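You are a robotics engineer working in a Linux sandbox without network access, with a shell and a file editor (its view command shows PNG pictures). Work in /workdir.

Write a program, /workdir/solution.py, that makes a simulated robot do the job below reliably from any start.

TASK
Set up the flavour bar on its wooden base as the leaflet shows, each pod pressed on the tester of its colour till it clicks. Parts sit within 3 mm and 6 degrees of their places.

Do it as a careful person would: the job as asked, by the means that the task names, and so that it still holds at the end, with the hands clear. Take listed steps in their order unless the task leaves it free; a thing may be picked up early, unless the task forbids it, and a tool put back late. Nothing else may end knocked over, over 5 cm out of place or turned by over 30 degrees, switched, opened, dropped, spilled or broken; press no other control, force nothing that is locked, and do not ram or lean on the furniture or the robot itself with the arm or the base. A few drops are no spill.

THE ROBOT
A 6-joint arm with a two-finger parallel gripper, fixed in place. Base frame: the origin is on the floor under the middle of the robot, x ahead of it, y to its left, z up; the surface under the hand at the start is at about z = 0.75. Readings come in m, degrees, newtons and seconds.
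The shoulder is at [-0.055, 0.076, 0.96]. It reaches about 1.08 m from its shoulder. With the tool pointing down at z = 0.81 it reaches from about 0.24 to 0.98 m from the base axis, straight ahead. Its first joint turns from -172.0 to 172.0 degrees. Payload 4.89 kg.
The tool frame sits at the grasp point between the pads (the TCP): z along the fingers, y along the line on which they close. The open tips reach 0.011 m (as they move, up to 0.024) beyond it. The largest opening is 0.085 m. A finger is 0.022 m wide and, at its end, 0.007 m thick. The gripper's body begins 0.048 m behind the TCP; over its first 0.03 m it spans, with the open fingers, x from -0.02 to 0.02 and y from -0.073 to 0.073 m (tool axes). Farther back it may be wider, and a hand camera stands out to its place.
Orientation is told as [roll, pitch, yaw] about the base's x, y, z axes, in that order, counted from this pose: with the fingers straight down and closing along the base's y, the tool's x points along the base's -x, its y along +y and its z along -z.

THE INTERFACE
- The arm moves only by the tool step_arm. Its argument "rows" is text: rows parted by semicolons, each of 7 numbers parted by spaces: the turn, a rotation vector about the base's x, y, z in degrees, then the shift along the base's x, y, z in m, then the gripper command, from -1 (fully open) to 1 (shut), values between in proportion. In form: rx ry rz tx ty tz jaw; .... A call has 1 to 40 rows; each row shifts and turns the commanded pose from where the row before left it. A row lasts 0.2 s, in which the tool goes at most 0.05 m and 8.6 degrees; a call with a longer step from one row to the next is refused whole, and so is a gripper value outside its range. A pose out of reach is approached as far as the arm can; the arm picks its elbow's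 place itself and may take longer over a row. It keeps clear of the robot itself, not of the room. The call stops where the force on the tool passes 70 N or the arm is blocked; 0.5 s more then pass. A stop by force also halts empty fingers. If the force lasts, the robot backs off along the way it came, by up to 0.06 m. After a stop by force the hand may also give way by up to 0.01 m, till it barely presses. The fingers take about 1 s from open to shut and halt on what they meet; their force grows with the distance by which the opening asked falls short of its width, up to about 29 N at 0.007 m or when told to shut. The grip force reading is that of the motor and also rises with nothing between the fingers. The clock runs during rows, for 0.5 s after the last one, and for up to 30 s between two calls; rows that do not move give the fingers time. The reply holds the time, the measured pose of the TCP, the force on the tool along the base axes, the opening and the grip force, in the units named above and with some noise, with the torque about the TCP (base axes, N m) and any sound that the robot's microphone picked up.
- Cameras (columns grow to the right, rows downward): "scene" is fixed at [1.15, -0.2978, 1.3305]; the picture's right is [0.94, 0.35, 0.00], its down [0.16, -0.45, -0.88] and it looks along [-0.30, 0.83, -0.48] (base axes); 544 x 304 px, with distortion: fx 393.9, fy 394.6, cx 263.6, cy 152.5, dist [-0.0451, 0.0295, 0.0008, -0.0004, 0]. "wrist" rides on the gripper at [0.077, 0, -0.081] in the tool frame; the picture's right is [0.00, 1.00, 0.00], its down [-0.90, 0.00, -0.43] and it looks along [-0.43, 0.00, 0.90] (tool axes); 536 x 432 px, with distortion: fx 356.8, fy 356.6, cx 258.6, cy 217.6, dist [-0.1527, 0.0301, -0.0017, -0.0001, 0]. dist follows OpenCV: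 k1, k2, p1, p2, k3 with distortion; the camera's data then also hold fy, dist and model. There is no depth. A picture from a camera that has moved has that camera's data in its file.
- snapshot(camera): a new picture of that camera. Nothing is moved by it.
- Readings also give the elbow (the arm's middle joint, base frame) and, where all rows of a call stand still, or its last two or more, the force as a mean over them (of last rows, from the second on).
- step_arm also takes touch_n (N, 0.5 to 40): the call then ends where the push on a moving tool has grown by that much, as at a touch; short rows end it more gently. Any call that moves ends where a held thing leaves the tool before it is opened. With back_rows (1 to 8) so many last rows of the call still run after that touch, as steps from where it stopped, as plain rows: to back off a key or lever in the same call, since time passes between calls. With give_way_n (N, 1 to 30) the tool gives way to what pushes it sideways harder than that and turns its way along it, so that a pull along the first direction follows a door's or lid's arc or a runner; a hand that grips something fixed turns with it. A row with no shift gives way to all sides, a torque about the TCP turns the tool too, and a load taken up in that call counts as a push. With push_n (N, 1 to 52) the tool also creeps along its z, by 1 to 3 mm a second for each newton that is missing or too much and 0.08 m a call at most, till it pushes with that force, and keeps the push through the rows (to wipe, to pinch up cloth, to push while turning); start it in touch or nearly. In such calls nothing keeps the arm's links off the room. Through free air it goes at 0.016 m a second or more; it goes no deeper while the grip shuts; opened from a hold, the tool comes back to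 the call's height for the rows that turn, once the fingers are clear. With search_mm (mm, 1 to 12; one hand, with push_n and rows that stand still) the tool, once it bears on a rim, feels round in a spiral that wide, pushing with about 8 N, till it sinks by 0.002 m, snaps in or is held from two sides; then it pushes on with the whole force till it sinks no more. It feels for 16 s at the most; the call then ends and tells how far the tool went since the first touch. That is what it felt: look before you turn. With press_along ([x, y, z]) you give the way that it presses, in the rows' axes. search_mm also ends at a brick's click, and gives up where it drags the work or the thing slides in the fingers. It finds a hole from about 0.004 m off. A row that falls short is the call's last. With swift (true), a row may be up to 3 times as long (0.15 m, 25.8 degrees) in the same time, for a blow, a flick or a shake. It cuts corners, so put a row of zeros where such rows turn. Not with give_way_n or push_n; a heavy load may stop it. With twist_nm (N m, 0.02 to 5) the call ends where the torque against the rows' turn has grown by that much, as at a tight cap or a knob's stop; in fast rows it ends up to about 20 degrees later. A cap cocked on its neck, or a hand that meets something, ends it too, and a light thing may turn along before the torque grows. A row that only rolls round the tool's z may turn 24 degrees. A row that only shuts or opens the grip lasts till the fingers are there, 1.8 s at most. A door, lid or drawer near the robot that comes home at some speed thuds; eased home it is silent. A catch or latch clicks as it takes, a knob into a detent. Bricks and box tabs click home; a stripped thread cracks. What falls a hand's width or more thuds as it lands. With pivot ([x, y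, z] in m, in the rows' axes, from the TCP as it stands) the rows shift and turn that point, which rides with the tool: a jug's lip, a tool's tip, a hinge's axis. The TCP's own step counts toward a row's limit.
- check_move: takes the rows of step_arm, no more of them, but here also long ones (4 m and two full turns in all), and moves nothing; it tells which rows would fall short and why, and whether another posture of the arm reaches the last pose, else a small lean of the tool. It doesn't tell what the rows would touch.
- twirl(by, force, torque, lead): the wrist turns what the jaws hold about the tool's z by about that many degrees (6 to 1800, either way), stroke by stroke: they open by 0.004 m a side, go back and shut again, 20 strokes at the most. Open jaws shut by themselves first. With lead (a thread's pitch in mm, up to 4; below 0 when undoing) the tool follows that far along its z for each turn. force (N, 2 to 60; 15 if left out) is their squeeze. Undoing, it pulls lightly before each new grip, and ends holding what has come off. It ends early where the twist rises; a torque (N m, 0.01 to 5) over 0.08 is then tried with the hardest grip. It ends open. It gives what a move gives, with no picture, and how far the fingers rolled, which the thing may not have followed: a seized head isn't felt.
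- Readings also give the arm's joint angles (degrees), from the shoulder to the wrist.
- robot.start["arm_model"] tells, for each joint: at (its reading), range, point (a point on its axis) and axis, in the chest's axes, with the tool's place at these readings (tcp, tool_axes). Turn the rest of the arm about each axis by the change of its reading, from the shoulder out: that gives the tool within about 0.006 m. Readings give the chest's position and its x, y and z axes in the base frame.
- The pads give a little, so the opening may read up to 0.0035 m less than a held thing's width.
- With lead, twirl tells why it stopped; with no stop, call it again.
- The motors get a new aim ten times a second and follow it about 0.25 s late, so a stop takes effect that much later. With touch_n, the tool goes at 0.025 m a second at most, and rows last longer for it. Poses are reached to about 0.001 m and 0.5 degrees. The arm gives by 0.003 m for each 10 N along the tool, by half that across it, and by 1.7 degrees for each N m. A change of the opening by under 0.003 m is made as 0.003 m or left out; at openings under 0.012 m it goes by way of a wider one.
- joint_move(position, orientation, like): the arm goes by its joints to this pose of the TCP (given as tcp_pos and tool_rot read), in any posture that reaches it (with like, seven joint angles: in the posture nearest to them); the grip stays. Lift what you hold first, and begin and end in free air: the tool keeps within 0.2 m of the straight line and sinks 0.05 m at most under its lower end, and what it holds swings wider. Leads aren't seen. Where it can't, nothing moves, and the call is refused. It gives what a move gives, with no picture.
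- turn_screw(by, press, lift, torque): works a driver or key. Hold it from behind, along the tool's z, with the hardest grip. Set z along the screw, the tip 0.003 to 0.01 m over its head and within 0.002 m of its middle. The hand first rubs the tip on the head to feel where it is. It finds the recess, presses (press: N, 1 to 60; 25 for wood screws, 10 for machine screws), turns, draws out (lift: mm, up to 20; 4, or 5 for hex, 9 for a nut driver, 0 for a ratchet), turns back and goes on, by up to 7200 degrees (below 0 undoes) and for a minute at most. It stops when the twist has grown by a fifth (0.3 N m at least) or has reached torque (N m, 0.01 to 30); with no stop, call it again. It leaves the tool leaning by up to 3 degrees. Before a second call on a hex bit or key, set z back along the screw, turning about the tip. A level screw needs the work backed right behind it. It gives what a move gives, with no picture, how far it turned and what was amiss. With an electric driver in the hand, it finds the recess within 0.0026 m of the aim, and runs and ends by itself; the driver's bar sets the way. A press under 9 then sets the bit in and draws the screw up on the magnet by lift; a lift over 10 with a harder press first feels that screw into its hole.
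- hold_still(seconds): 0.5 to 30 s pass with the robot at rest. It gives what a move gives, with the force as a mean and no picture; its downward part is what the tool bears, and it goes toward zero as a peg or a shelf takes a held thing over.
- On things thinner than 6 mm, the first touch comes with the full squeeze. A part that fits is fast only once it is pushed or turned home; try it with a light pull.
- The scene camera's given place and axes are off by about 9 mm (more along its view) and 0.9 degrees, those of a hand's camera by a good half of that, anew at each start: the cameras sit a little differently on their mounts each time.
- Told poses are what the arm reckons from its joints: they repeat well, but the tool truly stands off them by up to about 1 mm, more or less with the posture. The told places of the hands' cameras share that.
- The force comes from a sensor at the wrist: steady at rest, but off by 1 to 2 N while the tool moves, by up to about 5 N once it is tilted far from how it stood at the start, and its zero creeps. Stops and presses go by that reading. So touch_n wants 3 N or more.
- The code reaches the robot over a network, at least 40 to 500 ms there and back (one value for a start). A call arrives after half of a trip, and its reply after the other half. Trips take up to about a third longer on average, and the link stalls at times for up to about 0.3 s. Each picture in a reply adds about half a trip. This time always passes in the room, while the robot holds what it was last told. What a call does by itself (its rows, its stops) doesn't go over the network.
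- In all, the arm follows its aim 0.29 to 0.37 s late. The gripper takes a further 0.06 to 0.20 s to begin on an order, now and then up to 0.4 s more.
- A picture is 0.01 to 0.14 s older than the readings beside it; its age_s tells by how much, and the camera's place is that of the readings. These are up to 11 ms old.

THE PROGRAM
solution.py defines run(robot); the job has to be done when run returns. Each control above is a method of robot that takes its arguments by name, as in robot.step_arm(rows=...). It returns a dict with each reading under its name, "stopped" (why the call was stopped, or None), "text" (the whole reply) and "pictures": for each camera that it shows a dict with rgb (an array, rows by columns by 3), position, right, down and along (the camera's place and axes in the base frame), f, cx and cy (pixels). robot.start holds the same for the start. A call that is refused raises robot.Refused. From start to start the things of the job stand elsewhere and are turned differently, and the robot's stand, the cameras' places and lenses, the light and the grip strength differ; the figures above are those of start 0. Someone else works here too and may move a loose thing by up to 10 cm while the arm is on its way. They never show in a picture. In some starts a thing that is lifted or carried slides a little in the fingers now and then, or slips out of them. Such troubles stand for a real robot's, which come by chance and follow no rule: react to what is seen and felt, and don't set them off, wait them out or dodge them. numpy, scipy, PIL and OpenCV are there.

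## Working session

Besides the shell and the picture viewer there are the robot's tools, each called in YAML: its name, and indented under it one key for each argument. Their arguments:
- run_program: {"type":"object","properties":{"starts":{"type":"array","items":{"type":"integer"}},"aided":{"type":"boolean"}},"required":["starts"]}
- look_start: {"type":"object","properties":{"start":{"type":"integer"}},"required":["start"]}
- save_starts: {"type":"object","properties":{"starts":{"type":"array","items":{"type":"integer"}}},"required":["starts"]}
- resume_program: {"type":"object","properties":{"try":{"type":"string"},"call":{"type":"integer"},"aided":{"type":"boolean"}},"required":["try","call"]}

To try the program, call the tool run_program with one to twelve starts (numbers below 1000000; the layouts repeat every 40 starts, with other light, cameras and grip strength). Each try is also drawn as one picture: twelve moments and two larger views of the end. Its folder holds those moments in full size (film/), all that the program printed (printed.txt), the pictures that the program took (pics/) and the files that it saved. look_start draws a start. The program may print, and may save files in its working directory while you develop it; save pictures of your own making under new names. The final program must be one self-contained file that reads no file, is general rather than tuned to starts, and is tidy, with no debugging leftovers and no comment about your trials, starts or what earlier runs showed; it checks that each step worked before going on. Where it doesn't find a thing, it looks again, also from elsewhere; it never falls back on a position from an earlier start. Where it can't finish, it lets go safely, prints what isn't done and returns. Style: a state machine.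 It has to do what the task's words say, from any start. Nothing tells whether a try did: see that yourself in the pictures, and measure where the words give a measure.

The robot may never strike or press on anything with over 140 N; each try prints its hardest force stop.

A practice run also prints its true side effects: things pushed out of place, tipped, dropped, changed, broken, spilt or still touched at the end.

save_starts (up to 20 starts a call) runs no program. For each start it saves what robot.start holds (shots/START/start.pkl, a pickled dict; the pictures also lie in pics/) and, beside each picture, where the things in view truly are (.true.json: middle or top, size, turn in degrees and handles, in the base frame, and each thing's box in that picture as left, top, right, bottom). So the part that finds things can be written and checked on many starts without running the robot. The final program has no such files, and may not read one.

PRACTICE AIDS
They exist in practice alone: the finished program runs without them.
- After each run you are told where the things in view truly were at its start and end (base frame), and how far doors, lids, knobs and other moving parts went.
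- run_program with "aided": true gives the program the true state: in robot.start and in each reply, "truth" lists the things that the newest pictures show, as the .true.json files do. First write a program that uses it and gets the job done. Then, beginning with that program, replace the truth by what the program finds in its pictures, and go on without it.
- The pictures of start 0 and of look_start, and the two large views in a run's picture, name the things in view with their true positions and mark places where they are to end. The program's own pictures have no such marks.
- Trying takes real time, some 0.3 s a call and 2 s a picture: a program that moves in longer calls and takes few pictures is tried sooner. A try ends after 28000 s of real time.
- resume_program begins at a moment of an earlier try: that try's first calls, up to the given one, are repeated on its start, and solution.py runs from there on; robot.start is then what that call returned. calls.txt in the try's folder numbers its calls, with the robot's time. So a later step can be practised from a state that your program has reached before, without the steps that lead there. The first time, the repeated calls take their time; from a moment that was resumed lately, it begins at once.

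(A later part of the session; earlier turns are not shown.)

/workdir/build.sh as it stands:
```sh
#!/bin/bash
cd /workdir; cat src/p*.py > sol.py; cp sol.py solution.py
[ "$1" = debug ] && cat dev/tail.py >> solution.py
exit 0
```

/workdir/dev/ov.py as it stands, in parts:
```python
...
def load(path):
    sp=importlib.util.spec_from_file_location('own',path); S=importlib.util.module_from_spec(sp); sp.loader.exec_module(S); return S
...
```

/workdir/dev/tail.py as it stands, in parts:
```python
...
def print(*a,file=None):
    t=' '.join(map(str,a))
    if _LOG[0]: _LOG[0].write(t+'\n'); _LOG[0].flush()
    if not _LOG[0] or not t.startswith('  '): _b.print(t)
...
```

```bash
cd /workdir; cat src/p6_job.py; cat dev/tail.py
```

```text
# ------------------------------------------------------------------ the job

ORDER = ("plate", "tester", "pod", "post", "header")
MOST_TRIES = 7
SURVEY_BEARINGS = (35, 15, 55, -10, 80, -40)
CALIBRATION_VIEWS = (((-110, -80, -50), (0, 10, -10)), ((-30, 0), (-25, -15)),
                     ((30, 0), (25, 15, 5, -5)), ((110, 80, 50), (-15, 0, 10)))  # yaws, pitches
PROBES = ((0, 0), (1, 0), (-1, 0), (0, 1), (0, -1), (2, 0), (-2, 0), (1, 1), (-1, 1), (1, -1), (-1, -1))
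PROBE_STEP = 0.0017
TOUCH = 4.0


class Job:
    """The state machine. Each state is a method that returns the next state."""

    def __init__(self, robot):
        self.arm, self.scene = Arm(robot), Scene()
        self.planner = Planner(Kinematics(robot.start), self.scene.things)
        base, parts = self.scene.base, self.scene.parts
        self.places = {}
        for kind in ORDER:
            seats = ([(t, t.sockets[0]) for t in parts if t.kind == "tester"] if kind == "pod"
                     else [(base, s) for s in base.sockets if s.kind == kind])
            self.places.update(zip([p for p in parts if p.kind == kind], seats))
        self.done, self.clicked = set(), set()
        self.tries, self.presses = Counter(), Counter()
        self.barred = {part: [] for part in parts}
        self.last_seen = {}
        self.part = self.plan = self.goal = self.origin = self.views = None
        self.resume = self.survey
        self.reviews = self.misses = 0

    def run(self):
        state = self.survey
        while state is not None:
            try:
                state = state()
            except (Trouble, self.arm.robot.Refused) as trouble:
                print(f"{self.part.name if self.part else 'looking round'}: {trouble}")
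                state = self.recover
        missing = [part.name for part in self.scene.parts if part not in self.done]
        print("Not done: " + ", ".join(missing) if missing else "The flavour bar is set up.")

    # ---- helpers

    @property
    def held(self):
        return self.part if self.part is not None and self.part.holder is self.scene.hand else None

    def at_home(self, part):
        return (part.holder, part.socket) == self.places[part]

    def look(self):
        self.scene.hand.put(self.arm.pose)
        return self.arm.snapshot(self.scene.lens)

    def go(self, poses):
        """Go to the first of the poses to which there is a free way."""
        for pose in itertools.islice(poses, 6):
            legs = self.planner.path(self.arm.aim, pose, self.arm.opening, self.held)
            if legs is not None:
                return self.arm.travel(legs)
        raise Trouble("there is no free way")

    def look_at(self, point, distance, yaws=(0, -25, 25), pitches=(10, 0, -10, -20, -30, -40)):
        wanted = self.planner.views(point, distance, self.arm.opening, self.held, yaws, pitches)
        others = self.planner.views(point, distance, self.arm.opening, self.held, (0, -40, 40), range(10, -60, -10))
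        self.go(itertools.chain(itertools.islice(wanted, 3), others))
        return self.look()

    def find_holder(self, holder):
        """Look at the base or a rack, from farther and from the sides if it has been moved."""
        for distance, yaws in ((0.28, (0, -25, 25)), (0.42, (0, -25, 25)), (0.35, (50, 25)), (0.35, (-50, -25))):
            view = self.look_at(holder.pose[:3, 3], distance, yaws)
            if self.scene.track(view, holder):
                return view
        raise Trouble(f"the {holder.name} is not to be seen")

    def homes(self, part):
        """The part's place on the bar; turned round, or leaning for the sake of reach, at a cost."""
        holder, socket = self.places[part]
        seat = part.seat(socket)
        goals = []
        for flip in (0, 180):
            cost = 0.0 if not flip or part.kind in ("pod", "post") else 3.0
            goals.append(Goal(holder, socket, seat @ turn("z", flip), socket.depth, cost))
            if part.kind == "header":
                depth = 0.016
                foot = shift(0, 0, depth / 2 - part.size[2] / 2)
                goals += [Goal(holder, socket, seat @ shift(0, 0, socket.depth - depth) @ foot @ turn("x", lean)
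                               @ inv(foot) @ turn("z", flip), depth, cost + 2.0) for lean in (-3, 3)]
        return goals

    def resting_places(self, part, pose):
        """Places to lay a loose part down: on the tester rack, or turned where it lay."""
        rack, flat = self.scene.racks[0], turn("x", 90 * np.sign(pose[2, 1] or 1))
        spots = [(rack, shift(x, -0.005, part.size[1] / 2), 0.0) for x in (0, 0.046, -0.046) if part.kind == "pod"]
        spots += [(None, shift(*pose[:2, 3], part.lowest(pose) + part.size[1] / 2), 1.0)]
        goals = [Goal(holder, None, T @ turn("z", yaw) @ flat, 0.0, cost)
                 for holder, T, cost in spots for yaw in range(0, 360, 45)]
        obstacles = self.planner.obstacles([part])
        return [g for g in goals if box_gap(*stack(part.solids(shift(UP * 0.008) @ g.pose)), *obstacles) > 0.006]

    def target(self):
        """The pose at which the held part is to end; the header goes by the posts as they stand."""
        base = self.scene.base
        posts = sorted((t for t in self.scene.riders(base) if t.kind == "post"), key=lambda t: t.socket.x)
        if self.part.kind != "header" or self.goal.holder is not base:
            return self.goal.pose
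        left, right = (apply(t.local, UP * t.size[2] / 2) for t in posts)
        yaw = np.degrees(np.arctan2(*(right - left)[1::-1]))
        mouth = shift(self.goal.socket.x, self.goal.socket.y, self.goal.socket.z)
        return base.pose @ shift((left + right) / 2) @ turn("z", yaw) @ inv(mouth) @ self.goal.local

    def way_in(self):
        """The tool's pose with the held part at its goal, and the direction from which it comes."""
        T = self.target()
        return T @ inv(self.part.local), T[:3, 2] if self.goal.socket else UP

    def check_grip(self):
        if self.arm.opening < 0.4 * self.plan.grasp.width:
            raise Trouble("it has slipped out of the fingers")

    # ---- states: looking round

    def survey(self):
        holders = [self.scene.base] + self.scene.racks
        for bearing in SURVEY_BEARINGS:
            point = apply(turn("z", bearing), (0.8, 0, TABLE_Z))
            view = self.look_at(point, 0.48)
            for holder in holders:
                if not holder.known:
                    self.scene.discover(view, holder, point, 0.42)
            if all(holder.known for holder in holders):
                self.resume = self.calibrate
                return self.calibrate
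        raise Trouble("the base and the racks were not all found")

    def calibrate(self):
        scene, base = self.scene, self.scene.base
        views, poses = [], []
        for distance, yaws, pitches in [(0.4, (0, -25, 25), (10, 0, -10))] + [(0.24, *v) for v in CALIBRATION_VIEWS]:
            view = self.look_at(base.pose[:3, 3], distance, yaws, pitches)
            if not scene.refine([view], base, GUESSED):
                self.find_holder(base)
                raise Trouble("the base has been moved")
            views.append(view)
            poses.append(base.pose)
        poses = calibrate(views, poses, base, scene.things)
        if max(apart(T, base.pose)[0] for T in poses) > 0.002:
            scene.lens.mount = np.zeros(6)
            raise Trouble("the views of the base do not agree")
        self.resume = self.take_stock
        return self.take_stock

    def take_stock(self):
        for rack in self.scene.racks:
            self.scene.take_stock(self.find_holder(rack), rack)
        self.resume = self.next_part
        return self.next_part

    # ---- states: one part

    def next_part(self):
        def ready(part):
            if part.kind == "header":
                return all(p in self.done for p in self.scene.parts if p.kind == "post")
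            return part.kind != "pod" or self.places[part][0] in self.done

        left = [p for p in self.scene.parts if p not in self.done and self.tries[p] < MOST_TRIES and ready(p)]
        self.part = min(left, key=lambda p: (ORDER.index(p.kind), self.tries[p] // 2, p.socket is None), default=None)
        return self.review if self.part is None else self.locate

    def locate(self):
        part = self.part
        if part.socket is not None:
            view = self.find_holder(part.root)
            if self.scene.refine_socketed([view], part, RELEASED if self.at_home(part) else SOCKETED):
                return self.judge if self.at_home(part) else self.choose_grasp
            self.last_seen[part] = part.pose[:3, 3]
            part.put(None)
        return self.inspect if part.known else self.search

    def search(self):
        part, scene = self.part, self.scene
        points = [self.last_seen[part]] if part in self.last_seen else []
        points += [holder.pose[:3, 3] for holder in scene.racks + [scene.base]]
        for yaws, point in itertools.product(((0, -25, 25), (70, 45), (-70, -45)), points):
            point = np.r_[point[:2], TABLE_Z]
            view = self.look_at(point, 0.32, yaws)
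            if scene.seek(view, part, point):
                return self.locate
        raise Trouble("it is not to be seen")

    def inspect(self):
        part = self.part
        centre, distance = part.pose[:3, 3], 0.13 + part.size.max()
        self.last_seen[part] = centre
        views = [self.look_at(centre, distance, (25, 0), (20, 10, 0, -10)),
                 self.look_at(centre, distance, (-35, -10), (-10, -20))]
        if not self.scene.refine_lying(views, part):
            part.put(None)
            raise Trouble("it is not where it was seen")
        return self.choose_grasp

    def choose_grasp(self):
        part, planner = self.part, self.planner
        goals = self.homes(part)
        if part.socket is None:
            lying = part.pose
            for goal in self.resting_places(part, lying):
                part.pose = goal.pose
                onward = planner.plan(part, self.homes(part))
                if onward is not None:
                    goals.append(goal._replace(cost=goal.cost + onward.cost + 0.3))
            part.pose = lying
        self.plan = planner.plan(part, goals, self.barred[part])
        if self.plan is not None:
            return self.approach
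        if part.socket is None:
            return self.drag
        self.barred[part].clear()
        raise Trouble("there is no way to take it")

    def drag(self):
        """Draw a lying part out from its neighbours with a fingertip."""
        part, arm = self.part, self.arm
        top = part.pose @ shift(part.boxes[0].centre)
        spot = top[:3, 3] + UP * part.size[abs(top[2, :3]).argmax()] / 2
        for move in self.planner.drags(part):
            tool = self.planner.pushing(part, spot, UP, move)
            if tool is not None:
                break
        else:
            raise Trouble("there is no room to take it")
        arm.set_opening(0.0)
        self.go([shift(UP * STAND_OFF) @ tool])
        if not self.scene.refine([self.look()], part, LYING):
            raise Trouble("it is not where it was seen")
        arm.feel(shift(UP * -0.006) @ tool, TOUCH)
        arm.push([arm.aim] * 4 + line(arm.aim, shift(move) @ arm.aim, 0.003), 5.0, -UP)
        arm.glide(shift(UP * STAND_OFF) @ arm.aim)
        self.tries[part] += 1
        self.barred[part].clear()
        self.last_seen[part] = part.pose[:3, 3] + move
        part.put(None)
        return self.search

    def approach(self):
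        part, plan, scene = self.part, self.plan, self.scene
        before = part.pose
        tool = leaning(part, plan.grasp.lean) @ plan.grasp.local
        self.arm.set_opening(plan.opening)
        self.go([shift(way_out(tool) * self.planner.stand_off(part, before, tool, plan.opening)) @ tool])
        views = [self.look()]
        if part.socket is not None:
            seen = scene.refine(views, part.root, TRACKED) and scene.refine_socketed(views, part)
        else:
            seen = scene.refine(views, part, STILL, shift(before[:3, 3]))
        if not seen or not np.less(apart(before, part.pose), (0.004, 6)).all():
            raise Trouble("it is no longer where it was")
        return self.grasp

    def grasp(self):
        part, grasp, arm = self.part, self.plan.grasp, self.arm
        tool = leaning(part, grasp.lean) @ grasp.local
        out = way_out(tool)
        arm.glide(shift(out * (out @ (arm.aim[:3, 3] - tool[:3, 3]) - STAND_OFF / 2)) @ tool)
        if arm.feel(tool, 5.0) and apart(arm.pose, tool)[0] > 0.0035:
            self.barred[part].append(grasp)
            raise Trouble("the fingers met something")
        arm.set_opening(0.0)
        if not max(0.0015, grasp.width - 0.0036) < arm.opening < grasp.width + 0.002:
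            self.barred[part].append(grasp)
            arm.set_opening(self.plan.opening)
            raise Trouble("the fingers did not close on it")
        depth = part.socket.depth if part.socket else 0.0
        axis = (tool @ inv(grasp.local))[:3, 2] if part.socket else UP
        self.origin = Goal(part.holder, part.socket, part.local, depth, 20.0)
        self.misses = 0
        short = untwist(inv(arm.aim) @ tool) * (1, 0, 1, 0, 1, 0)
        self.scene.hand.put(arm.aim)
        part.put(twist(short) @ inv(grasp.local), self.scene.hand)
        arm.glide(shift(axis * (depth + HOVER + 0.004)) @ arm.aim, 0.006)
        return self.carry

    def carry(self):
        part, planner = self.part, self.planner
        self.check_grip()
        goals = [self.origin]
        if self.misses < 3:
            goals = [self.plan.goal] + self.homes(part) + goals
        grasp = self.plan.grasp._replace(local=inv(part.local))
        obstacles = planner.obstacles([part])
        self.goal = next((g for g in goals if planner.handling(
            part, g.pose, grasp, self.plan.opening, g.depth, obstacles)[0] > -0.001), self.origin)
        self.views = []
        if self.goal.holder is not None:
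            home, axis = self.way_in()
            inward = -unit(np.r_[home[:2, 3], 0])
            lookouts = [shift(axis * (self.goal.depth + HOVER + rise) + inward * back) @ home
                        for rise, back in ((0.07, 0), (0.07, 0.03), (0.04, 0.02), (0.05, 0.06), (0.02, 0.03), (0, 0))]
            self.go(T for T in lookouts if planner.kin.spare([T]) > 0.001)
            self.check_grip()
            self.views = [self.look()]
            root = self.goal.holder.root
            before = root.pose
            if not self.scene.track(self.views[0], root):
                self.find_holder(root)
            if apart(before, root.pose)[0] > 0.01:
                raise Trouble(f"the {root.name} has been moved")
            self.scene.refine_held(self.views[0], part)
        return self.aim

    def aim(self):
        part, goal, scene = self.part, self.goal, self.scene
        for _ in range(4):
            home, axis = self.way_in()
            self.go([shift(axis * (goal.depth + HOVER)) @ home])
            self.check_grip()
            view = self.look()
            if goal.holder is not None:
                if not scene.refine([view], goal.holder.root, TRACKED):
                    raise Trouble(f"the {goal.holder.root.name} is no longer where it was")
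                for support in scene.riders(goal.holder.root):
                    if support is goal.holder or (support.kind, part.kind) == ("post", "header"):
                        scene.refine_socketed(self.views + [view], support)
            scene.refine_held(view, part)
            if np.less(apart(home, self.way_in()[0]), (0.002, 1.5)).all():
                break
        return self.insert

    def insert(self):
        arm, depth = self.arm, self.goal.depth
        home, axis = self.way_in()
        across = unit(home[:3, 1] - axis * (axis @ home[:3, 1]))
        along = np.cross(across, axis)
        arm.heard = ""

        def short():
            return axis @ (arm.pose[:3, 3] - home[:3, 3])

        for a, b in PROBES if depth else PROBES[:1]:
            aside = PROBE_STEP * (a * along + b * across)
            arm.glide(shift(aside + axis * (depth + 0.005)) @ home)
            end = shift(aside - axis * (0.006 if depth >= self.goal.socket.depth else 0.0)) @ home if depth else shift(-axis * 0.008) @ home
            touched = arm.feel(end, TOUCH)
            self.check_grip()
            if not depth or short() < depth - 0.002:
                break
            arm.glide(shift(axis * 0.002) @ arm.aim)
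        else:
            raise Trouble("it does not go in")
        for force in (8.0, 14.0):
            if depth and touched and short() > 0.003:
                touched = arm.feel(end, force)
        if depth and short() > 0.005:
            arm.glide(shift(axis * (depth + HOVER - short())) @ arm.aim, 0.006)
            raise Trouble("it sticks on the way in")
        return self.release

    def release(self):
        part, goal, arm = self.part, self.goal, self.arm
        pose = arm.aim @ part.local
        arm.set_opening(self.plan.opening)
        part.put(goal.local, goal.holder if goal.socket else None, goal.socket)
        if goal.socket is None:
            part.pose = pose
        if "snap" in arm.heard and self.at_home(part):
            self.clicked.add(part)
        away = self.planner.stand_off(part, pose, arm.aim, self.plan.opening)
        arm.glide(shift(way_out(arm.aim) * away) @ arm.aim, 0.008)
        if not self.at_home(part):
            self.tries[part] += 1
            self.barred[part].clear()
            return self.next_part
        return self.check

    def check(self):
        views = [self.look()]
        self.scene.refine(views, self.scene.base, TRACKED)
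        return self.judge if self.scene.refine_socketed(views, self.part, RELEASED) else self.locate

    def judge(self):
        part = self.part
        proud = part.local[2, 3] - part.seat(part.socket)[2, 3]
        silent = part.kind == "pod" and part not in self.clicked
        if (silent or proud > 0.002) and self.presses[part] < 2:
            return self.press
        if proud > 0.003:
            raise Trouble("it does not go home")
        self.done.add(part)
        return self.next_part

    def press(self):
        """Push the part home with the shut fingertips; a pod till it clicks."""
        part, arm = self.part, self.arm
        self.presses[part] += 1
        axis = part.holder.pose[:3, 2]
        tool = self.planner.pushing(part, apply(part.pose, UP * part.size[2] / 2), axis, -0.004 * axis)
        if tool is None:
            raise Trouble("its top can't be reached")
        arm.set_opening(0.0)
        self.go([shift(axis * STAND_OFF / 2) @ tool])
        arm.heard = ""
        if not arm.feel(shift(-0.008 * axis) @ tool, TOUCH):
            raise Trouble("the fingertips missed it")
        for force in (15.0, 28.0, 40.0, 52.0) if part.kind == "pod" else (8.0,):
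            arm.push([arm.aim] * 8, force, -axis)
            if "snap" in arm.heard:
                self.clicked.add(part)
                break
        arm.glide(shift(axis * STAND_OFF / 2) @ tool)
        return self.check

    # ---- states: trouble and the end

    def recover(self):
        """Back away, with the part if it is still in the fingers, and take up the job again."""
        part, arm = self.part, self.arm
        self.tries[part] += 1
        self.misses += 1
        self.scene.hand.put(arm.pose)
        if self.held and arm.opening < 0.4 * self.plan.grasp.width:
            self.last_seen[part] = part.pose[:3, 3]
            part.put(None)
        out = UP if self.held else way_out(arm.aim)
        for rise in (0.05, 0.03, 0.015):
            if self.planner.kin.spare([shift(out * rise) @ arm.aim]) > 0:
                arm.follow(line(arm.aim, shift(out * rise) @ arm.aim)[1:])
                break
        if self.held:
            return self.carry if self.misses < 6 else self.set_down
        if part is None and self.tries[None] >= MOST_TRIES:
            return None
        return self.resume

    def set_down(self):
        """Lower the part until it touches whatever is under it, and let go."""
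        part, arm = self.part, self.arm
        arm.feel(shift(UP * (TABLE_Z - part.lowest() - 0.01)) @ arm.aim, TOUCH)
        self.last_seen[part] = arm.pose[:3, 3]
        part.put(None)
        arm.set_opening(self.plan.opening)
        raise Trouble("it was set down")

    def review(self):
        """Look over the whole bar once more, and go back to what is out of place."""
        scene = self.scene
        views = [self.find_holder(scene.base)]
        doubtful = [part for part in self.done if not scene.refine_socketed(views, part, RELEASED)]
        self.reviews += 1
        if doubtful and self.reviews < 3:
            self.done -= set(doubtful)
            return self.next_part
        return self.retire

    def retire(self):
        self.look_at(self.scene.base.pose[:3, 3], 0.4)
        return None


def run(robot):
    Job(robot).run()


# ---- development wrapper
import pickle as _pickle, traceback as _tb, sys as _sys, time as _time
np.set_printoptions(suppress=True,precision=1,linewidth=200)
_K=np.array([1e3,1e3,1e3,1,1,1])
import builtins as _b
_LOG=[None]; _REPLAY=[False]
def print(*a,file=None):
    t=' '.join(map(str,a))
    if _LOG[0]: _LOG[0].write(t+'\n'); _LOG[0].flush()
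    if not _LOG[0] or not t.startswith('  '): _b.print(t)
class _Rec:
    def __init__(s,r): s.r=r; s.start=r.start; s.Refused=r.Refused; s.log=[('start',{},r.start)]
    def __getattr__(s,n):
        def f(**kw):
            try: out=getattr(s.r,n)(**kw)
            except s.Refused as e: s.log.append((n,kw,{'refused':str(e)})); raise
            s.log.append((n,kw,out))
            if out.get('heard') or (out.get('stopped') and 'as much as' not in out['stopped']): print('     !![%d] heard=%s stopped=%s'%(len(s.log)-1,out.get('heard'),out.get('stopped')))
            for k in out:
                if k.startswith('out of reach'): print('     !![%d] %s %s'%(len(s.log)-1,k,out[k]))
            return out
        return f
_R=[None]; _QUIET=[0]
_fit=fit
def fit(views,thing,things,spread,frame=None):
    r=_fit(views,thing,things,spread,frame); F=thing.pose if frame is None else frame
    if not _QUIET[0]: print('       fit %-14s %.2f n%d'%(thing.name,r.score,r.count),untwist(inv(F)@r.pose@inv(thing.pose)@F)*_K)
    return r
def _wrap(cls,name,before=None,after=None):
    f=getattr(cls,name)
    def g(s,*a,**k):
        if before: before(s,*a)
        out=f(s,*a,**k)
        if after: after(s,out,*a)
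        return out
    g.__name__=name; setattr(cls,name,g)
_STATES='survey calibrate take_stock locate search inspect choose_grasp drag approach grasp carry aim insert release check judge press recover set_down review retire'.split()
for _n in _STATES:
    if hasattr(Job,_n): _wrap(Job,_n,lambda s,n=_n:print('  [%d] %s %s'%(len(_R[0].log),n.upper(),s.part.name if s.part else '')))
def _q(d): _QUIET[0]+=d
_wrap(Scene,'discover',lambda s,*a:_q(1),lambda s,o,v,t,*a:(_q(-1),print('       discover',t.name,o,t.pose[:3,3]*1e3 if o else '')))
_wrap(Scene,'take_stock',None,lambda s,o,v,r:print('       stock',[(t.name,round(t.socket.x*1e3)) for t in s.riders(r)]))
_wrap(Job,'calibrate',None,lambda s,o:print('       mount',s.scene.lens.mount*_K,'base',s.scene.base.pose[:3,3]*1e3))
def _plan(s,o):
    p=s.plan
    if p: print('       plan cost %.1f w%.0f open%.0f tilt %.0f/%.0f lean %s at'%(p.cost,p.grasp.width*1e3,p.opening*1e3,tilt_of(-(s.part.pose@p.grasp.local)[:3,2]),tilt_of(-(p.goal.pose@p.grasp.local)[:3,2]),max(p.grasp.lean,key=abs)),p.grasp.local[:3,3]*1e3,'goal',p.goal.holder and p.goal.holder.name,'flip' if p.goal.socket and p.goal.local[0,0]<0 else '')
_wrap(Job,'choose_grasp',None,_plan)
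_J=[None]
def _feel(s,o,goal,force,*a):
    j=_J[0]; x=''
    if j.held and j.goal is not None:
        home,axis=j.way_in(); x='short %.1f of %.1f'%(1e3*axis@(s.pose[:3,3]-home[:3,3]),j.goal.depth*1e3)
    print('       feel',force,o,'left %.1f'%(1e3*apart(s.pose,goal)[0]),x,'F',s.reply['contact_force'])
_wrap(Arm,'feel',None,_feel)
_wrap(Arm,'push',None,lambda s,o,p,f,d:print('       push',f,'moved',(s.pose[:3,3]-p[0][:3,3])*1e3,'F',s.reply['contact_force']))
_wrap(Arm,'set_opening',None,lambda s,o,w:print('       grip %.1f'%(s.opening*1e3)) if w==0 else None)
def run(robot):
    if not _REPLAY[0]: _LOG[0]=open('trace.txt','w')
    r=_R[0]=_Rec(robot); t0=_time.process_time()
    try: _J[0]=Job(r); _J[0].run()
    except Exception: print(_tb.format_exc()); print('CRASH')
    finally:
        print('calls',len(r.log),'pics',sum(n=='snapshot' for n,_,_ in r.log),'cpu %.0f'%(_time.process_time()-t0),'clock',_J[0].arm.reply['clock'])
        if not _REPLAY[0]: _pickle.dump(r.log,open('rec.pkl','wb'))
```

```bash
cd /workdir; ls runs; ls runs/*010* | head -20; wc runs/*010*/trace.txt; head -150 runs/*010*/trace.txt | cut -c1-150
```

```text
002_start1
004_start0
005_start0
006_start0
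007_start11
008_start10
008_start12
008_start21
008_start25
008_start27
008_start8
009_start12
010_start12
calls.txt
film
film.png
fits.pkl
pics
printed.txt
rec.pkl
solution.py
trace.txt
  533  4597 27293 runs/010_start12/trace.txt
  [1] SURVEY 
       discover base True [595.1 426.1 775.4]
       discover tester rack True [420.8 600.9 770.7]
       discover plate rack True [766.9 254.7 771.7]
  [3] CALIBRATE 
       fit base           0.96 n222 [-0.2  0.5  0.5 -0.   0.4  0. ]
       fit base           0.94 n230 [-4.6  2.8 -0.2 -0.2 -0.3 -0. ]
       fit base           0.94 n211 [ 2.9 -3.7 -0.4  0.1  0.1 -0.1]
       fit base           0.97 n218 [3.5 0.9 0.9 0.1 0.2 0.1]
       fit base           0.90 n225 [ 0.7  5.3 -0.5 -0.3 -0.2 -0.1]
       mount [-5.1  0.8  0.6  0.1  0.4 -0.4] base [597.5 423.7 775.5]
  [13] TAKE_STOCK 
       fit tester rack    0.82 n384 [ 3.7 -0.8 -0.3 -0.   0.   0.4]
       stock [('tobacco tester', -23), ('menthol tester', 69), ('vanilla tester', -69), ('cherry tester', 23), ('vanilla pod', -23)]
       fit plate rack     0.71 n433 [ 3.8  1.  -0.7  0.   0.1  0.5]
       stock [('tobacco plate', 23), ('menthol plate', -69), ('vanilla plate', 69), ('cherry plate', -23), ('post', -45), ('post', 45), ('header', 0)]
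  [17] LOCATE tobacco plate
       fit plate rack     0.68 n436 [-0.   0.2  0.  -0.   0.   0. ]
       fit tobacco plate  0.76 n39 [ 0.1  0.   0.   0.   0.1 -0.1]
  [19] CHOOSE_GRASP tobacco plate
       plan cost 0.5 w4 open16 tilt 10/9 lean 0.0 at [-8.5  0.  26.2] goal base 
  [19] APPROACH tobacco plate
       fit plate rack     0.74 n227 [-0.7 -0.1 -0.4 -0.  -0.  -0.1]
       fit tobacco plate  0.92 n39 [ 0.2  0.  -0.  -0.6  0.1 -0.8]
  [22] GRASP tobacco plate
       feel 5.0 False left 0.7  F [0.2, -0.2, 0.1]
       grip 4.0
  [26] CARRY tobacco plate
       fit base           0.95 n135 [-0.3  0.5 -0.1  0.   0.  -0. ]
       fit tobacco plate  0.52 n29 [-0.   0.1 -0.  -0.  -0.   0. ]
       fit tobacco plate  0.53 n29 [-0.2  0.1 -0.6 -0.  -0.2  0. ]
  [28] AIM tobacco plate
       fit base           0.94 n99 [-0.1  0.3 -0.1  0.   0.   0. ]
       fit tobacco plate  0.35 n30 [ 0.   0.1  0.  -0.1  0.   0. ]
       fit tobacco plate  0.00 n5 [ 0.  0.  0.  0. -0.  0.]
  [30] INSERT tobacco plate
       feel 4.0 True left 11.4 short 5.3 of 12.0 F [0.0, -0.1, 1.0]
       feel 8.0 True left 11.3 short 5.2 of 12.0 F [0.3, 0.2, 0.4]
       feel 14.0 True left 10.3 short 4.2 of 12.0 F [0.5, 0.2, -0.2]
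  [34] RELEASE tobacco plate
  [36] CHECK tobacco plate
       fit base           0.84 n147 [ 0.2 -0.2  0.2 -0.   0.  -0. ]
       fit tobacco plate  0.69 n41 [-0.3  0.4  1.9 -0.6 -0.3  0. ]
  [37] JUDGE tobacco plate
  [37] LOCATE menthol plate
       fit plate rack     0.85 n292 [ 0.8  0.2 -0.  -0.   0.   0.1]
       fit menthol plate  0.90 n40 [ 0.2  0.1  0.  -0.2  0.1 -0. ]
  [39] CHOOSE_GRASP menthol plate
       plan cost 0.5 w4 open16 tilt 10/9 lean 0.0 at [-8.5  0.  26.2] goal base 
  [39] APPROACH menthol plate
       fit plate rack     0.79 n158 [-0.7  0.4  0.1 -0.  -0.  -0. ]
       fit menthol plate  0.51 n39 [ 0.   0.  -0.   0.   0.   0.1]
  [42] GRASP menthol plate
       feel 5.0 False left 0.8  F [0.2, -0.1, 0.6]
       grip 4.0
  [46] CARRY menthol plate
       fit base           0.94 n146 [-0.1 -0.2  0.   0.   0.   0. ]
       fit menthol plate  0.78 n30 [ 0.1  0.   0.  -0.   0.1  0. ]
       fit menthol plate  0.84 n30 [ 0.1 -0.1  1.7  0.   1.3 -0.1]
  [48] AIM menthol plate
       fit base           0.95 n87 [ 0.1 -0.  -0.   0.  -0.  -0. ]
       fit menthol plate  0.89 n30 [ 0.2  0.3  0.  -0.2  0.1  0.1]
       fit menthol plate  0.81 n31 [ 1.6  0.2 -0.3 -0.1  0.6  0. ]
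  [50] INSERT menthol plate
       feel 4.0 True left 18.2 short 12.2 of 12.0 F [0.5, 0.3, 0.2]
       feel 4.0 True left 6.3 short 0.3 of 12.0 F [0.3, 0.5, 0.8]
  [55] RELEASE menthol plate
  [57] CHECK menthol plate
       fit base           0.77 n168 [-0.4 -0.1  0.  -0.   0.   0. ]
       fit menthol plate  0.82 n39 [-0.   0.5 -0.4  0.   0.1  0.3]
  [58] JUDGE menthol plate
  [58] LOCATE vanilla plate
       fit plate rack     0.84 n269 [ 0.6 -0.6 -0.3 -0.  -0.   0.1]
       fit vanilla plate  0.95 n39 [ 0.   0.   0.   0.  -0.   0.1]
  [60] CHOOSE_GRASP vanilla plate
       plan cost 0.6 w4 open16 tilt 10/11 lean 0.0 at [ 8.5  0.  26.2] goal base 
  [60] APPROACH vanilla plate
       fit plate rack     0.57 n179 [-0.2 -0.2  0.6 -0.  -0.  -0.2]
       fit vanilla plate  0.74 n39 [-0.   0.2  0.  -0.  -0.1  0.1]
  [63] GRASP vanilla plate
       feel 5.0 False left 0.5  F [-0.6, 0.3, 0.0]
       grip 4.0
  [67] CARRY vanilla plate
       fit base           0.96 n139 [ 0.4 -0.3 -0.3  0.  -0.  -0.1]
       fit vanilla plate  0.65 n23 [ 0.1  0.4 -0.  -0.1  0.   0.1]
       fit vanilla plate  0.72 n25 [ 2.   0.3 -1.6 -0.1 -0.2  0.1]
  [69] AIM vanilla plate
       fit base           0.92 n118 [-0.   0.2  0.3  0.1 -0.   0. ]
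       fit vanilla plate  0.72 n23 [-0. -0.  0.  0. -0. -0.]
       fit vanilla plate  0.73 n22 [-0.3  0.  -0.   0.  -0.8 -0. ]
  [71] INSERT vanilla plate
       feel 4.0 True left 18.2 short 12.2 of 12.0 F [-0.3, -0.6, 0.6]
       feel 4.0 True left 6.1 short 0.1 of 12.0 F [-0.6, -0.2, 1.2]
  [76] RELEASE vanilla plate
  [78] CHECK vanilla plate
       fit base           0.84 n204 [-0.2 -0.2 -0.   0.1  0.   0.1]
       fit vanilla plate  0.74 n39 [-0.1  0.5  0.7 -0.2 -0.1  0.3]
  [79] JUDGE vanilla plate
  [79] LOCATE cherry plate
       fit plate rack     0.85 n248 [ 0.3  0.1 -0.5 -0.   0.   0.1]
       fit cherry plate   0.80 n39 [ 0.2  0.1  0.1 -0.3  0.  -0. ]
  [81] CHOOSE_GRASP cherry plate
       plan cost 0.7 w4 open16 tilt 10/11 lean 0.0 at [ 8.5  0.  26.2] goal base 
  [81] APPROACH cherry plate
       fit plate rack     0.80 n165 [-0.3  0.3 -0.   0.  -0.  -0.1]
       fit cherry plate   0.59 n39 [ 0.   0.  -0.  -0.1 -0.  -0.1]
  [84] GRASP cherry plate
       feel 5.0 False left 1.1  F [-0.2, 0.5, 0.0]
       grip 4.0
  [88] CARRY cherry plate
       fit base           0.96 n119 [ 0.1 -0.  -0.3  0.   0.  -0.1]
       fit cherry plate   0.92 n24 [ 0.1  0.4 -0.  -0.2  0.   0.1]
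       fit cherry plate   0.96 n25 [ 1.2  0.3 -1.3 -0.1  0.1  0. ]
  [90] AIM cherry plate
       fit base           0.85 n82 [-0.  -0.2  0.2  0.  -0.   0.1]
       fit cherry plate   0.83 n23 [-0.  -0.1  0.   0.  -0.  -0. ]
       fit cherry plate   0.86 n25 [ 1.1  0.1 -0.2  0.  -0.6  0. ]
  [92] INSERT cherry plate
       feel 4.0 True left 7.0 short 0.9 of 12.0 F [-0.8, 0.0, 0.8]
  [94] RELEASE cherry plate
  [96] CHECK cherry plate
       fit base           0.80 n225 [ 0.2  0.1 -0.1  0.   0.   0. ]
       fit cherry plate   0.78 n39 [-0.1  0.2  0.3 -1.2 -0.1  0.5]
  [97] JUDGE cherry plate
  [97] LOCATE tobacco tester
       fit tester rack    0.83 n409 [-0.   0.1 -0.3 -0.   0.  -0. ]
       fit tobacco tester 0.61 n60 [ 0.2  0.1 -0.   0.2 -0.1 -0. ]
  [99] CHOOSE_GRASP tobacco tester
       plan cost 0.4 w24 open30 tilt 0/1 lean 0.0 at [ 0.   0.  37.3] goal base 
  [99] APPROACH tobacco tester
       fit tester rack    0.77 n408 [ 0.4 -0.1  0.5 -0.   0.1 -0.1]
       fit tobacco tester 0.82 n69 [ 0.2  0.1 -0.1  0.  -0.2 -0. ]
  [102] GRASP tobacco tester
       feel 5.0 False left 0.5  F [-0.2, -0.1, -0.2]
       grip 24.1
  [106] CARRY tobacco tester
       fit base           0.81 n282 [ 0.2  0.6 -0.2  0.  -0.  -0. ]
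       fit tobacco tester 0.43 n54 [ 0.  -0.   0.   0.  -0.1  0. ]
       fit tobacco tester 0.47 n54 [-1.2  0.   1.6  0.   1.5 -0. ]
  [108] AIM tobacco tester
       fit base           0.72 n191 [-0.3  0.2  0.2  0.1  0.  -0. ]
       fit tobacco tester 0.65 n54 [-0.2  0.  -0.1  0.   0.1 -0. ]
       fit tobacco tester 0.64 n54 [-1.2 -0.   1.1  0.   0.6 -0. ]
  [110] INSERT tobacco tester
       feel 4.0 True left 21.7 short 15.7 of 16.5 F [-0.1, -0.7, 0.6]
       feel 4.0 True left 4.6 short -1.4 of 16.5 F [0.0, -0.3, 0.9]
  [115] RELEASE tobacco tester
  [117] CHECK tobacco tester
       fit base           0.73 n291 [ 0.1  0.   0.1 -0.   0.   0. ]
       fit tobacco tester 0.61 n67 [ 0.1  0.2 -0.7 -0.4 -0.   0.1]
```

```bash
cd /workdir; cat dev/ov.py; cat dev/replay.py; cat dev/ba.py; cat dev/plantest.py
```

```text
"""ov.py RUNDIR call:name[:k] ...  overlays of fits made after that many calls (k-th such fit)"""
from replay import *
import cv2,numpy as np,importlib.util,os
from sheet import sheet
def load(path):
    sp=importlib.util.spec_from_file_location('own',path); S=importlib.util.module_from_spec(sp); sp.loader.exec_module(S); return S
def harvest(d):
    """all fits of a run (with its own program), as self-contained cases"""
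    import copy,io,contextlib
    f=d+'/fits.pkl'
    if os.path.exists(f): return pickle.load(open(f,'rb'))
    S=load(d+'/solution.py'); S._REPLAY[0]=True; out=[]; f0=S.fit; R=Replay(d); init=S.View.__init__
    def vinit(s,*a): init(s,*a); s.call=R.i
    S.View.__init__=vinit
    def fit(views,thing,things,spread,frame=None):
        r=f0(views,thing,things,spread,frame)
        st=[(t.kind,t.flavour,t.local,None if t.holder is None else things.index(t.holder),None if t.socket is None else t.holder.sockets.index(t.socket)) for t in things]
        fr=sys._getframe(1); chain=[]
        while fr: chain.append(fr.f_code.co_name); fr=fr.f_back
        out.append(dict(call=R.i+1,state=[c for c in chain if c in S._STATES][0],quiet=S._QUIET[0],views=[(v.call,v.tool,v.opening) for v in views],mount=views[0].lens.mount.copy(),white=views[0].lens.white,things=st,k=things.index(thing),name=thing.name,spread=spread,frame=frame,pose=r.pose,score=r.score,count=r.count))
        return r
    S.fit=fit
    with contextlib.redirect_stdout(io.StringIO()):
        try: S.run(R)
        except Stop: pass
    pickle.dump(out,open(f,'wb')); return out
_logs={}
def rebuild(S,d,c):
    if d not in _logs: _logs.clear(); _logs[d]=pickle.load(open(d+'/rec.pkl','rb'))
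    log=_logs[d]; lens=S.Lens(); lens.mount=c['mount']; lens.white=c['white']; views=[]
    for call,tool,op in c['views']:
        p=log[call][2]['pictures']['wrist']; v=S.View(p,lens,tool,op); v.raw=p['rgb']; views.append(v)
    things=[S.Thing(k,f) for k,f,*_ in c['things']]
    for t,(k,f,local,h,sk) in zip(things,c['things']): t.put(local,None if h is None else things[h],None if sk is None else things[h].sockets[sk])
    return views,things[c['k']],things
def overlay(S,v,t,things,size=(420,420),label='',gamma=0.7,z=None):
    e=S.edges_of(v,t,things)
    if e is None or not len(e.points): px=v.project(t.pose[None,:3,3]); ok=np.zeros(1)
    else:
        p=S.Profiles(v,e,t.pose,3); _,trust,off=p.locate(1.0); px=p.pixels; ok=S.ramp(trust,0.08,0.3)*S.ramp(abs(off),1.6,0.8)
    z=z or float(np.clip(min(size[0]/(np.ptp(px[:,0])+50),size[1]/(np.ptp(px[:,1])+50)),0.8,4)); c=(px.min(0)+px.max(0))/2
    M=np.array([[z,0,size[0]/2-z*c[0]],[0,z,size[1]/2-z*c[1]]]); im=cv2.warpAffine(v.raw,M,size,flags=cv2.INTER_CUBIC); im=(255*(im/255.)**gamma).astype(np.uint8)
    for q,o in zip(px@M[:,:2].T+M[:,2],ok): cv2.circle(im,tuple(np.rint(q*16).astype(int)),16,(0,255,255) if o>0.5 else (255,0,255),-1,cv2.LINE_AA,4)
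    cv2.putText(im,label,(3,16),0,0.5,(255,255,0),1); return im
if __name__=='__main__':
    import sol as S
    d=sys.argv[1]; C=harvest(d); ims=[]
    for a in sys.argv[2:]:
        call,name,*k=a.split(':'); c=[c for c in C if c['call']==int(call) and name in c['name']][int(k[0]) if k else 0]
        views,t,things=rebuild(S,d,c); t.pose=c['pose']; ims.append(overlay(S,views[-1],t,things,label='%s %s %s %.2f'%(call,c['state'],c['name'],c['score'])))
    sheet(ims,min(4,len(ims)))
"""replay.py RUNDIR [stop_call]: run the present solution.py on a run's recorded replies"""
import sys,pickle;sys.path[:0]=['/workdir','/workdir/dev']
class Stop(BaseException): pass
class Replay:
    class Refused(Exception): pass
    def __init__(s,d,stop=None): s.log=pickle.load(open(d+'/rec.pkl','rb')); s.start=s.log[0][2]; s.i=0; s.stop=stop
    def __getattr__(s,n):
        def f(**kw):
            s.i+=1
            if s.i>=len(s.log) or (s.stop and s.i>s.stop): raise Stop()
            name,k,out=s.log[s.i]
            if name!=n: print('DIVERGED at',s.i,name,n); raise Stop()
            if 'refused' in out: raise s.Refused(out['refused'])
            return out
        return f
def replay(d,stop=None,quiet=False,mod='solution'):
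    import importlib,io,contextlib
    if mod=='own':
        import importlib.util
        sp=importlib.util.spec_from_file_location('own',d+'/solution.py'); S=importlib.util.module_from_spec(sp); sp.loader.exec_module(S)
    else: S=importlib.import_module(mod)
    S._REPLAY[0]=True
    with contextlib.redirect_stdout(io.StringIO() if quiet else sys.stdout):
        try: S.run(Replay(d,stop))
        except Stop: pass
    return S,S._J[0]
if __name__=='__main__': replay(sys.argv[1],int(sys.argv[2]) if len(sys.argv)>2 else None)
"""Linearised bundle adjustment of the kit's dimensions on harvested fits of holders."""
from ov import *
import sol as S, itertools, copy
np.set_printoptions(suppress=True,precision=2,linewidth=200)
def rows_for(v,m,things):
    """edge rows of one thing with generating parameters"""
    T=m.pose; eye=S.apply(S.inv(T),v.pose[:3,3]); present=[t for t in things if t.known]
    keep=[t for t in things]
    # only this thing's own edges
    large=m.size[0]>0.1 and m.kind!='header'
    rows=S.outline(m,present,eye,0.004 if large else 0.002)
    if not rows: return None
    points,outward,along,looks,weights=(np.array(c) for c in zip(*rows)); world=S.apply(T,points); beside=world+0.001*outward@T[:3,:3].T
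    others=[(P,h-0.0003) for t in present if t is not m for P,h in t.solids()]; own=[(P,h-0.6*b.radius-0.0003) for (P,h),b in zip(m.solids(),m.boxes)]
    seen=v.within(v.project(world))&~v.hidden(world,others+own)&~v.hidden(beside,v.hand()+others)
    if seen.sum()<3: return None
    return S.Edges(points[seen],outward[seen],along[seen],looks[seen],weights[seen])
names={}
def idx(n): return names.setdefault(n,len(names))
blocks=[]
for d in sys.argv[1:]:
  C=harvest(d); done=set()
  for c in C:
    if c['quiet'] or c['name'] not in('base','tester rack','plate rack') or c['score']<0.5 or c['call'] in done or c['state']=='calibrate': continue
    done.add(c['call']); views,root,things=rebuild(S,d,c); v=views[0]; root.pose=c['pose']
    for t in things:
        if t.socket is not None: t.local=t.seat(t.socket)@S.turn('z',180*(t.local[0,0]<0))
    root.pose=S.fit([v],root,things,S.TRACKED).pose
    R=[];nloc=6
    for m in [t for t in things if t.known and t.rides_on(root)]:
        if m.kind=='pod' and m.holder.kind=='tester' and c['state']=='check': continue
        e=rows_for(v,m,things)
        if e is None: continue
        p=S.Profiles(v,e,m.pose,7); _,trust,off=p.locate(3.0); T=m.pose; world=S.apply(T,e.points)
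        G=np.stack([((v.project(world+1e-3*a)-p.pixels)*p.normals).sum(1) for a in np.eye(3)],1)  # px per mm in world
        Gl=G@T[:3,:3]; rel=(world-root.pose[:3,3])*1e3
        Gr=G@(m.holder.pose[:3,:3] if m.holder else np.eye(3))
        for i in range(len(off)):
            if trust[i]<0.15: continue
            loc={k:G[i,k] for k in range(3)}; loc.update({3+k:np.cross(rel[i],G[i])[k]*np.pi/180 for k in range(3)}); glob={}
            if m is not root:
                loc.update({nloc+k:Gl[i,k] for k in range(2)})
                q=m
                while q is not root:
                    tag=q.kind+'@'+q.holder.kind; Gq=G[i]@q.holder.pose[:3,:3]
                    for n,val in ((' y',Gq[1]),(' z',Gq[2]),(' pitch%',Gq[0]*q.socket.x*10)): glob[idx(tag+n)]=val
                    q=q.holder
            pt=e.points[i]; o=e.outward[i]
            if e.looks[i]=='hole':
                k=int(abs(o).argmax())
                sk=min(m.sockets,key=lambda s:np.hypot(s.x-pt[0],(s.y-pt[1])*3)) if m.sockets else None
                tag='hole '+(sk.kind if sk else 'groove')+'@'+m.kind
                glob[idx(tag+' half'+'xy'[k]+('N' if e.weights[i]==1 else 'F'))]=Gl[i]@o
                if sk and m is root and not (m.kind=='base' and sk.kind=='tester'): glob[idx(tag+' y')]=Gl[i,1]; glob[idx(tag+' pitch%')]=Gl[i,0]*sk.x*10
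            else:
                bi=int(np.argmin([np.max(abs(pt-b.centre)-b.size/2)**2+(b.look!=e.looks[i]) for b in m.boxes])); b=m.boxes[bi]; sg=np.sign(pt-b.centre); tag=m.kind+(str(bi) if len(m.boxes)>1 else '')
                for k in range(3):
                    if abs(e.along[i][k])<0.5: glob[idx(tag+' '+('half' if k==0 or (k==1 and m is not root) else '-+'[int(sg[k]>0)])+'xyz'[k])]=Gl[i,k]*sg[k]
                if m is not root: glob[idx(tag+' radius')]=np.linalg.norm(Gl[i]@o)*(1-abs(o).sum())
            R.append((loc,glob,off[i],trust[i]*e.weights[i]))
        if m is not root: nloc+=2
    blocks.append((R,nloc))
N=len(names); mats=[]
for R,n in blocks:
    if len(R)<30: continue
    A=np.zeros((len(R),n));B=np.zeros((len(R),N))
    for i,(l,g,o,w) in enumerate(R):
        for k,x in l.items(): A[i,k]=x
        for k,x in g.items(): B[i,k]=x
    mats.append([A,B,np.array([r[2] for r in R]),np.array([r[3] for r in R]),np.zeros(n)])
prior=np.full(N,1/1.0**2)
for n,k in names.items():
    if n in('base +z','tester rack +z','plate rack +z') or ' pitch' in n and 'hole' not in n: prior[k]=1e6
    if n.endswith(' z') and '@' in n: prior[k]=1/0.01**2
g=np.zeros(N)
for it,wd in enumerate((3,2,1.5,1,1,0.8,0.8)):
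    H=np.diag(prior);b=np.zeros(N);st=[]
    for A,B,o,w0,x in mats:
        w=w0/(1+((o-A@x-B@g)/wd)**2)**2/1.0; P=np.diag(1/np.r_[2,2,2,.5,.5,1,np.full(A.shape[1]-6,0.3)]**2)
        Ai=np.linalg.inv(A.T@(A*w[:,None])+P); AB=A.T@(B*w[:,None]); H=H+B.T@(B*w[:,None])-AB.T@Ai@AB; b=b+B.T@(w*o)-AB.T@Ai@(A.T@(w*o)); st.append((Ai,AB,A.T@(w*o)))
    g=np.linalg.solve(H,b)
    for m,(Ai,AB,Ao) in zip(mats,st): m[4]=Ai@(Ao-AB@g)
sd=np.sqrt(np.diag(np.linalg.inv(H)))
print(len(mats),'views'); print(' | '.join('%s %.2f(%.2f)'%(n,g[k],sd[k]) for n,k in sorted(names.items()) if 0.011<sd[k]<0.45))
import sys;sys.path.insert(0,'/workdir')
from sol import *
import json,pickle,time
def world(s):
    t=json.load(open(f'/workdir/shots/{s}/pics/000_scene.true.json'))['things']; T={x['name']:x for x in t}
    P=lambda n,z=None:shift(*T[n]['centre'][:2],T[n]['centre'][2] if z is None else z)@turn('z',T[n]['yaw'])
    base=Thing('base');base.put(P('flavour bar base',0.776))
    A=Thing('tester rack');A.put(P('cherry tester',0.771)@shift(-0.023,-0.03,0)); B=Thing('plate rack');B.put(P('header board',0.771)@shift(0,-0.058,0))
    things=[base,A,B];jobs=[]
    def add(kind,fl,h,k,goal):
        p=Thing(kind,fl); sk=[x for x in h.sockets if x.kind==kind][k]; p.put(p.seat(sk),h,sk); things.append(p); jobs.append((p,)+goal); return p
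    bs=lambda kind,k:(base,[x for x in base.sockets if x.kind==kind][k])
    for k,f in enumerate(FLAVOURS): add('plate',f,B,'mctv'.index(f[0]),bs('plate',k))
    ts=[add('tester',f,A,'vtcm'.index(f[0]),bs('tester',k)) for k,f in enumerate(FLAVOURS)]
    for f,te in zip(FLAVOURS,ts):
        n=f+' pod'
        if n not in T: continue
        if T[n]['tilt']==0: add('pod',f,A,int(round(apply(inv(A.pose),T[n]['centre'])[0]/0.046+1.5)),(te,te.sockets[0]))
        else:
            p=Thing('pod',f);p.put(P(n)@turn('x',T[n]['tilt']));things.append(p);jobs.append((p,te,te.sockets[0]))
    for k in (0,1): add('post',None,B,k,bs('post',k))
    add('header',None,B,0,bs('header',0))
    return things,jobs
if __name__=='__main__':
  for s in map(int,sys.argv[1:]):
    things,jobs=world(s); kin=Kinematics(pickle.load(open(f'/workdir/shots/{s}/start.pkl','rb'))); pl=Planner(kin,things); out=[];t0=time.time()
    for p,h,sk in jobs:
        G=h.pose@p.seat(sk); goals=[(G,sk.depth,0),(G@turn('z',180),sk.depth,0 if p.kind in('pod','post') else 3)]
        r=pl.plan(p,goals); tag=''
        if r is None and p.socket is None:
            r2=pl.plan(p,[(things[1].pose@shift(0,-0.005,0.0065)@turn('z',a)@turn('x',90),0,0) for a in range(0,360,90)]); tag='R'+('' if r2 else '!!')
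            out.append(p.name[0]+p.kind+':'+tag+('' if not r2 else '%d'%(r2.grasp.width*1e3)))
        elif r is None: out.append(p.name+':FAIL')
        else:
            T=leaning(p,r.grasp.lean); tool=T@r.grasp.local; ob=pl.obstacles([p]); d=p.socket.depth if p.socket else 0
            g1=pl.handling(p,T,r.grasp,r.opening,d,ob); g2=pl.handling(p,r.goal[0],r.grasp,r.opening,sk.depth,ob)
            hand=Thing('hand');a=shift(T[:3,2]*(d+HOVER) if d else UP*0.03)@tool;hand.put(a);p.put(inv(r.grasp.local),hand)
            path=pl.path(a,shift(G[:3,2]*(sk.depth+HOVER))@r.goal[0]@r.grasp.local,r.grasp.width,p)
            tl=tilt_of(-tool[:3,2])
            if tl>1.5 or min(g1[0],g2[0])<0.004 or path is None or r.goal[2]: out.append('%s%s:t%d/%d l%d g%d/%d s%d/%d%s%s'%(p.name[0],p.kind,tl,tilt_of(-(r.goal[0]@r.grasp.local)[:3,2]),abs(r.grasp.lean).max(),g1[0]*1e3,g2[0]*1e3,g1[1]*1e3,g2[1]*1e3,' flip' if r.goal[2] else '',' NOPATH' if path is None else ''))
        p.put(p.seat(sk),h,sk)
    print(s,'%.0fs'%(time.time()-t0),' | '.join(out),flush=True)
```

```bash
cd /workdir/dev; export OMP_NUM_THREADS=1; cd ..; ./build.sh; cd dev; time python3 ba.py ../runs/010_start12; python3 - <<'E'
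import json,collections
z=collections.defaultdict(list)
for s in range(40):
    for t in json.load(open(f'/workdir/shots/{s}/pics/000_scene.true.json'))['things']:
        z[t['name'].split()[-1]+('L' if t.get('tilt',0)>20 else '')].append(round(t['centre'][2]*1e3,1))
for k,v in z.items(): print(k,collections.Counter(v).most_common(6))
print(json.load(open(f'/workdir/shots/3/pics/000_scene.true.json'))['things'][0])
E
```

```text
81 views
base +y 0.04(0.22) | base -y 0.16(0.21) | base halfx 0.28(0.05) | header +z -0.68(0.34) | header halfx 0.24(0.17) | header halfy -0.18(0.09) | header radius -0.37(0.42) | header@base y 0.32(0.31) | header@plate rack y 0.84(0.35) | hole groove@post halfxF 0.01(0.17) | hole groove@post halfxN -0.09(0.18) | hole groove@post halfyF 0.10(0.16) | hole groove@post halfyN 0.18(0.14) | hole plate@base halfxF 0.24(0.17) | hole plate@base halfxN 0.13(0.13) | hole plate@base pitch% 0.14(0.19) | hole plate@plate rack halfxF 0.29(0.17) | hole plate@plate rack halfxN 0.44(0.17) | hole plate@plate rack halfyF 0.03(0.08) | hole plate@plate rack halfyN 0.09(0.07) | hole plate@plate rack pitch% 0.09(0.26) | hole plate@plate rack y -0.06(0.31) | hole pod@tester halfxF -0.08(0.06) | hole pod@tester halfxN -0.03(0.06) | hole pod@tester halfyF 0.46(0.08) | hole pod@tester halfyN 0.10(0.05) | hole pod@tester rack halfxF 0.19(0.16) | hole pod@tester rack halfxN 0.34(0.17) | hole pod@tester rack halfyF 0.30(0.09) | hole pod@tester rack halfyN 0.29(0.08) | hole pod@tester rack pitch% -0.10(0.27) | hole pod@tester rack y 0.09(0.34) | hole post@base halfxF 0.11(0.10) | hole post@base halfxN 0.09(0.08) | hole post@base pitch% 0.19(0.08) | hole post@plate rack halfxF 0.41(0.24) | hole post@plate rack halfxN 0.53(0.18) | hole post@plate rack halfyF 0.36(0.24) | hole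 post@plate rack halfyN 0.59(0.16) | hole post@plate rack pitch% 0.14(0.32) | hole post@plate rack y -0.40(0.33) | hole tester@base halfxF 0.25(0.07) | hole tester@base halfxN 0.04(0.07) | hole tester@base halfyF 0.02(0.22) | hole tester@base halfyN 0.29(0.22) | hole tester@tester rack halfxF 0.46(0.13) | hole tester@tester rack halfxN 0.50(0.14) | hole tester@tester rack pitch% -0.01(0.25) | plate +z 0.19(0.12) | plate halfx -0.11(0.05) | plate halfy -0.23(0.02) | plate rack -y -0.02(0.32) | plate rack halfx -0.10(0.12) | plate radius -0.61(0.14) | plate@base y -0.02(0.21) | plate@plate rack y -0.09(0.32) | pod0 +z 0.17(0.19) | pod0 -z 0.86(0.26) | pod0 halfx -0.14(0.09) | pod0 halfy -0.17(0.06) | pod0 radius -0.54(0.28) | pod1 +z 0.31(0.14) | pod1 -z -0.34(0.19) | pod1 halfx 0.26(0.08) | pod1 halfy 0.20(0.05) | pod1 radius 1.02(0.26) | pod@tester rack y 0.12(0.35) | pod@tester y 0.04(0.09) | post +z -0.09(0.23) | post halfx -0.09(0.07) | post halfy 0.00(0.09) | post radius 0.03(0.28) | post@base y 0.45(0.25) | post@plate rack y -0.38(0.34) | tester +z 0.06(0.08) | tester halfx -0.12(0.03) | tester halfy -0.09(0.05) | tester rack +y -0.41(0.36) | tester rack -y 0.05(0.34) | tester rack halfx -0.30(0.10) | tester radius 0.79(0.13) | tester@base y 0.13(0.22) | tester@tester rack y 0.24(0.35)
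base [(764.0, 31), (765.0, 9)]
plate [(780.0, 160)]
tester [(796.0, 160)]
post [(834.0, 80)]
board [(788.0, 40)]
podL [(756.0, 52), (759.0, 41), (758.0, 6), (757.0, 4)]
pod [(781.0, 56)]
{'name': 'flavour bar base', 'centre': [0.725, 0.488, 0.765], 'size': [0.23, 0.11, 0.024], 'yaw': 139.0, 'tilt': 0, 'foot_top_z': [0.753, 0.777], 'box': [214, 168, 281, 201]}
real	0m14.978s
user	0m14.518s
sys	0m0.368s
```

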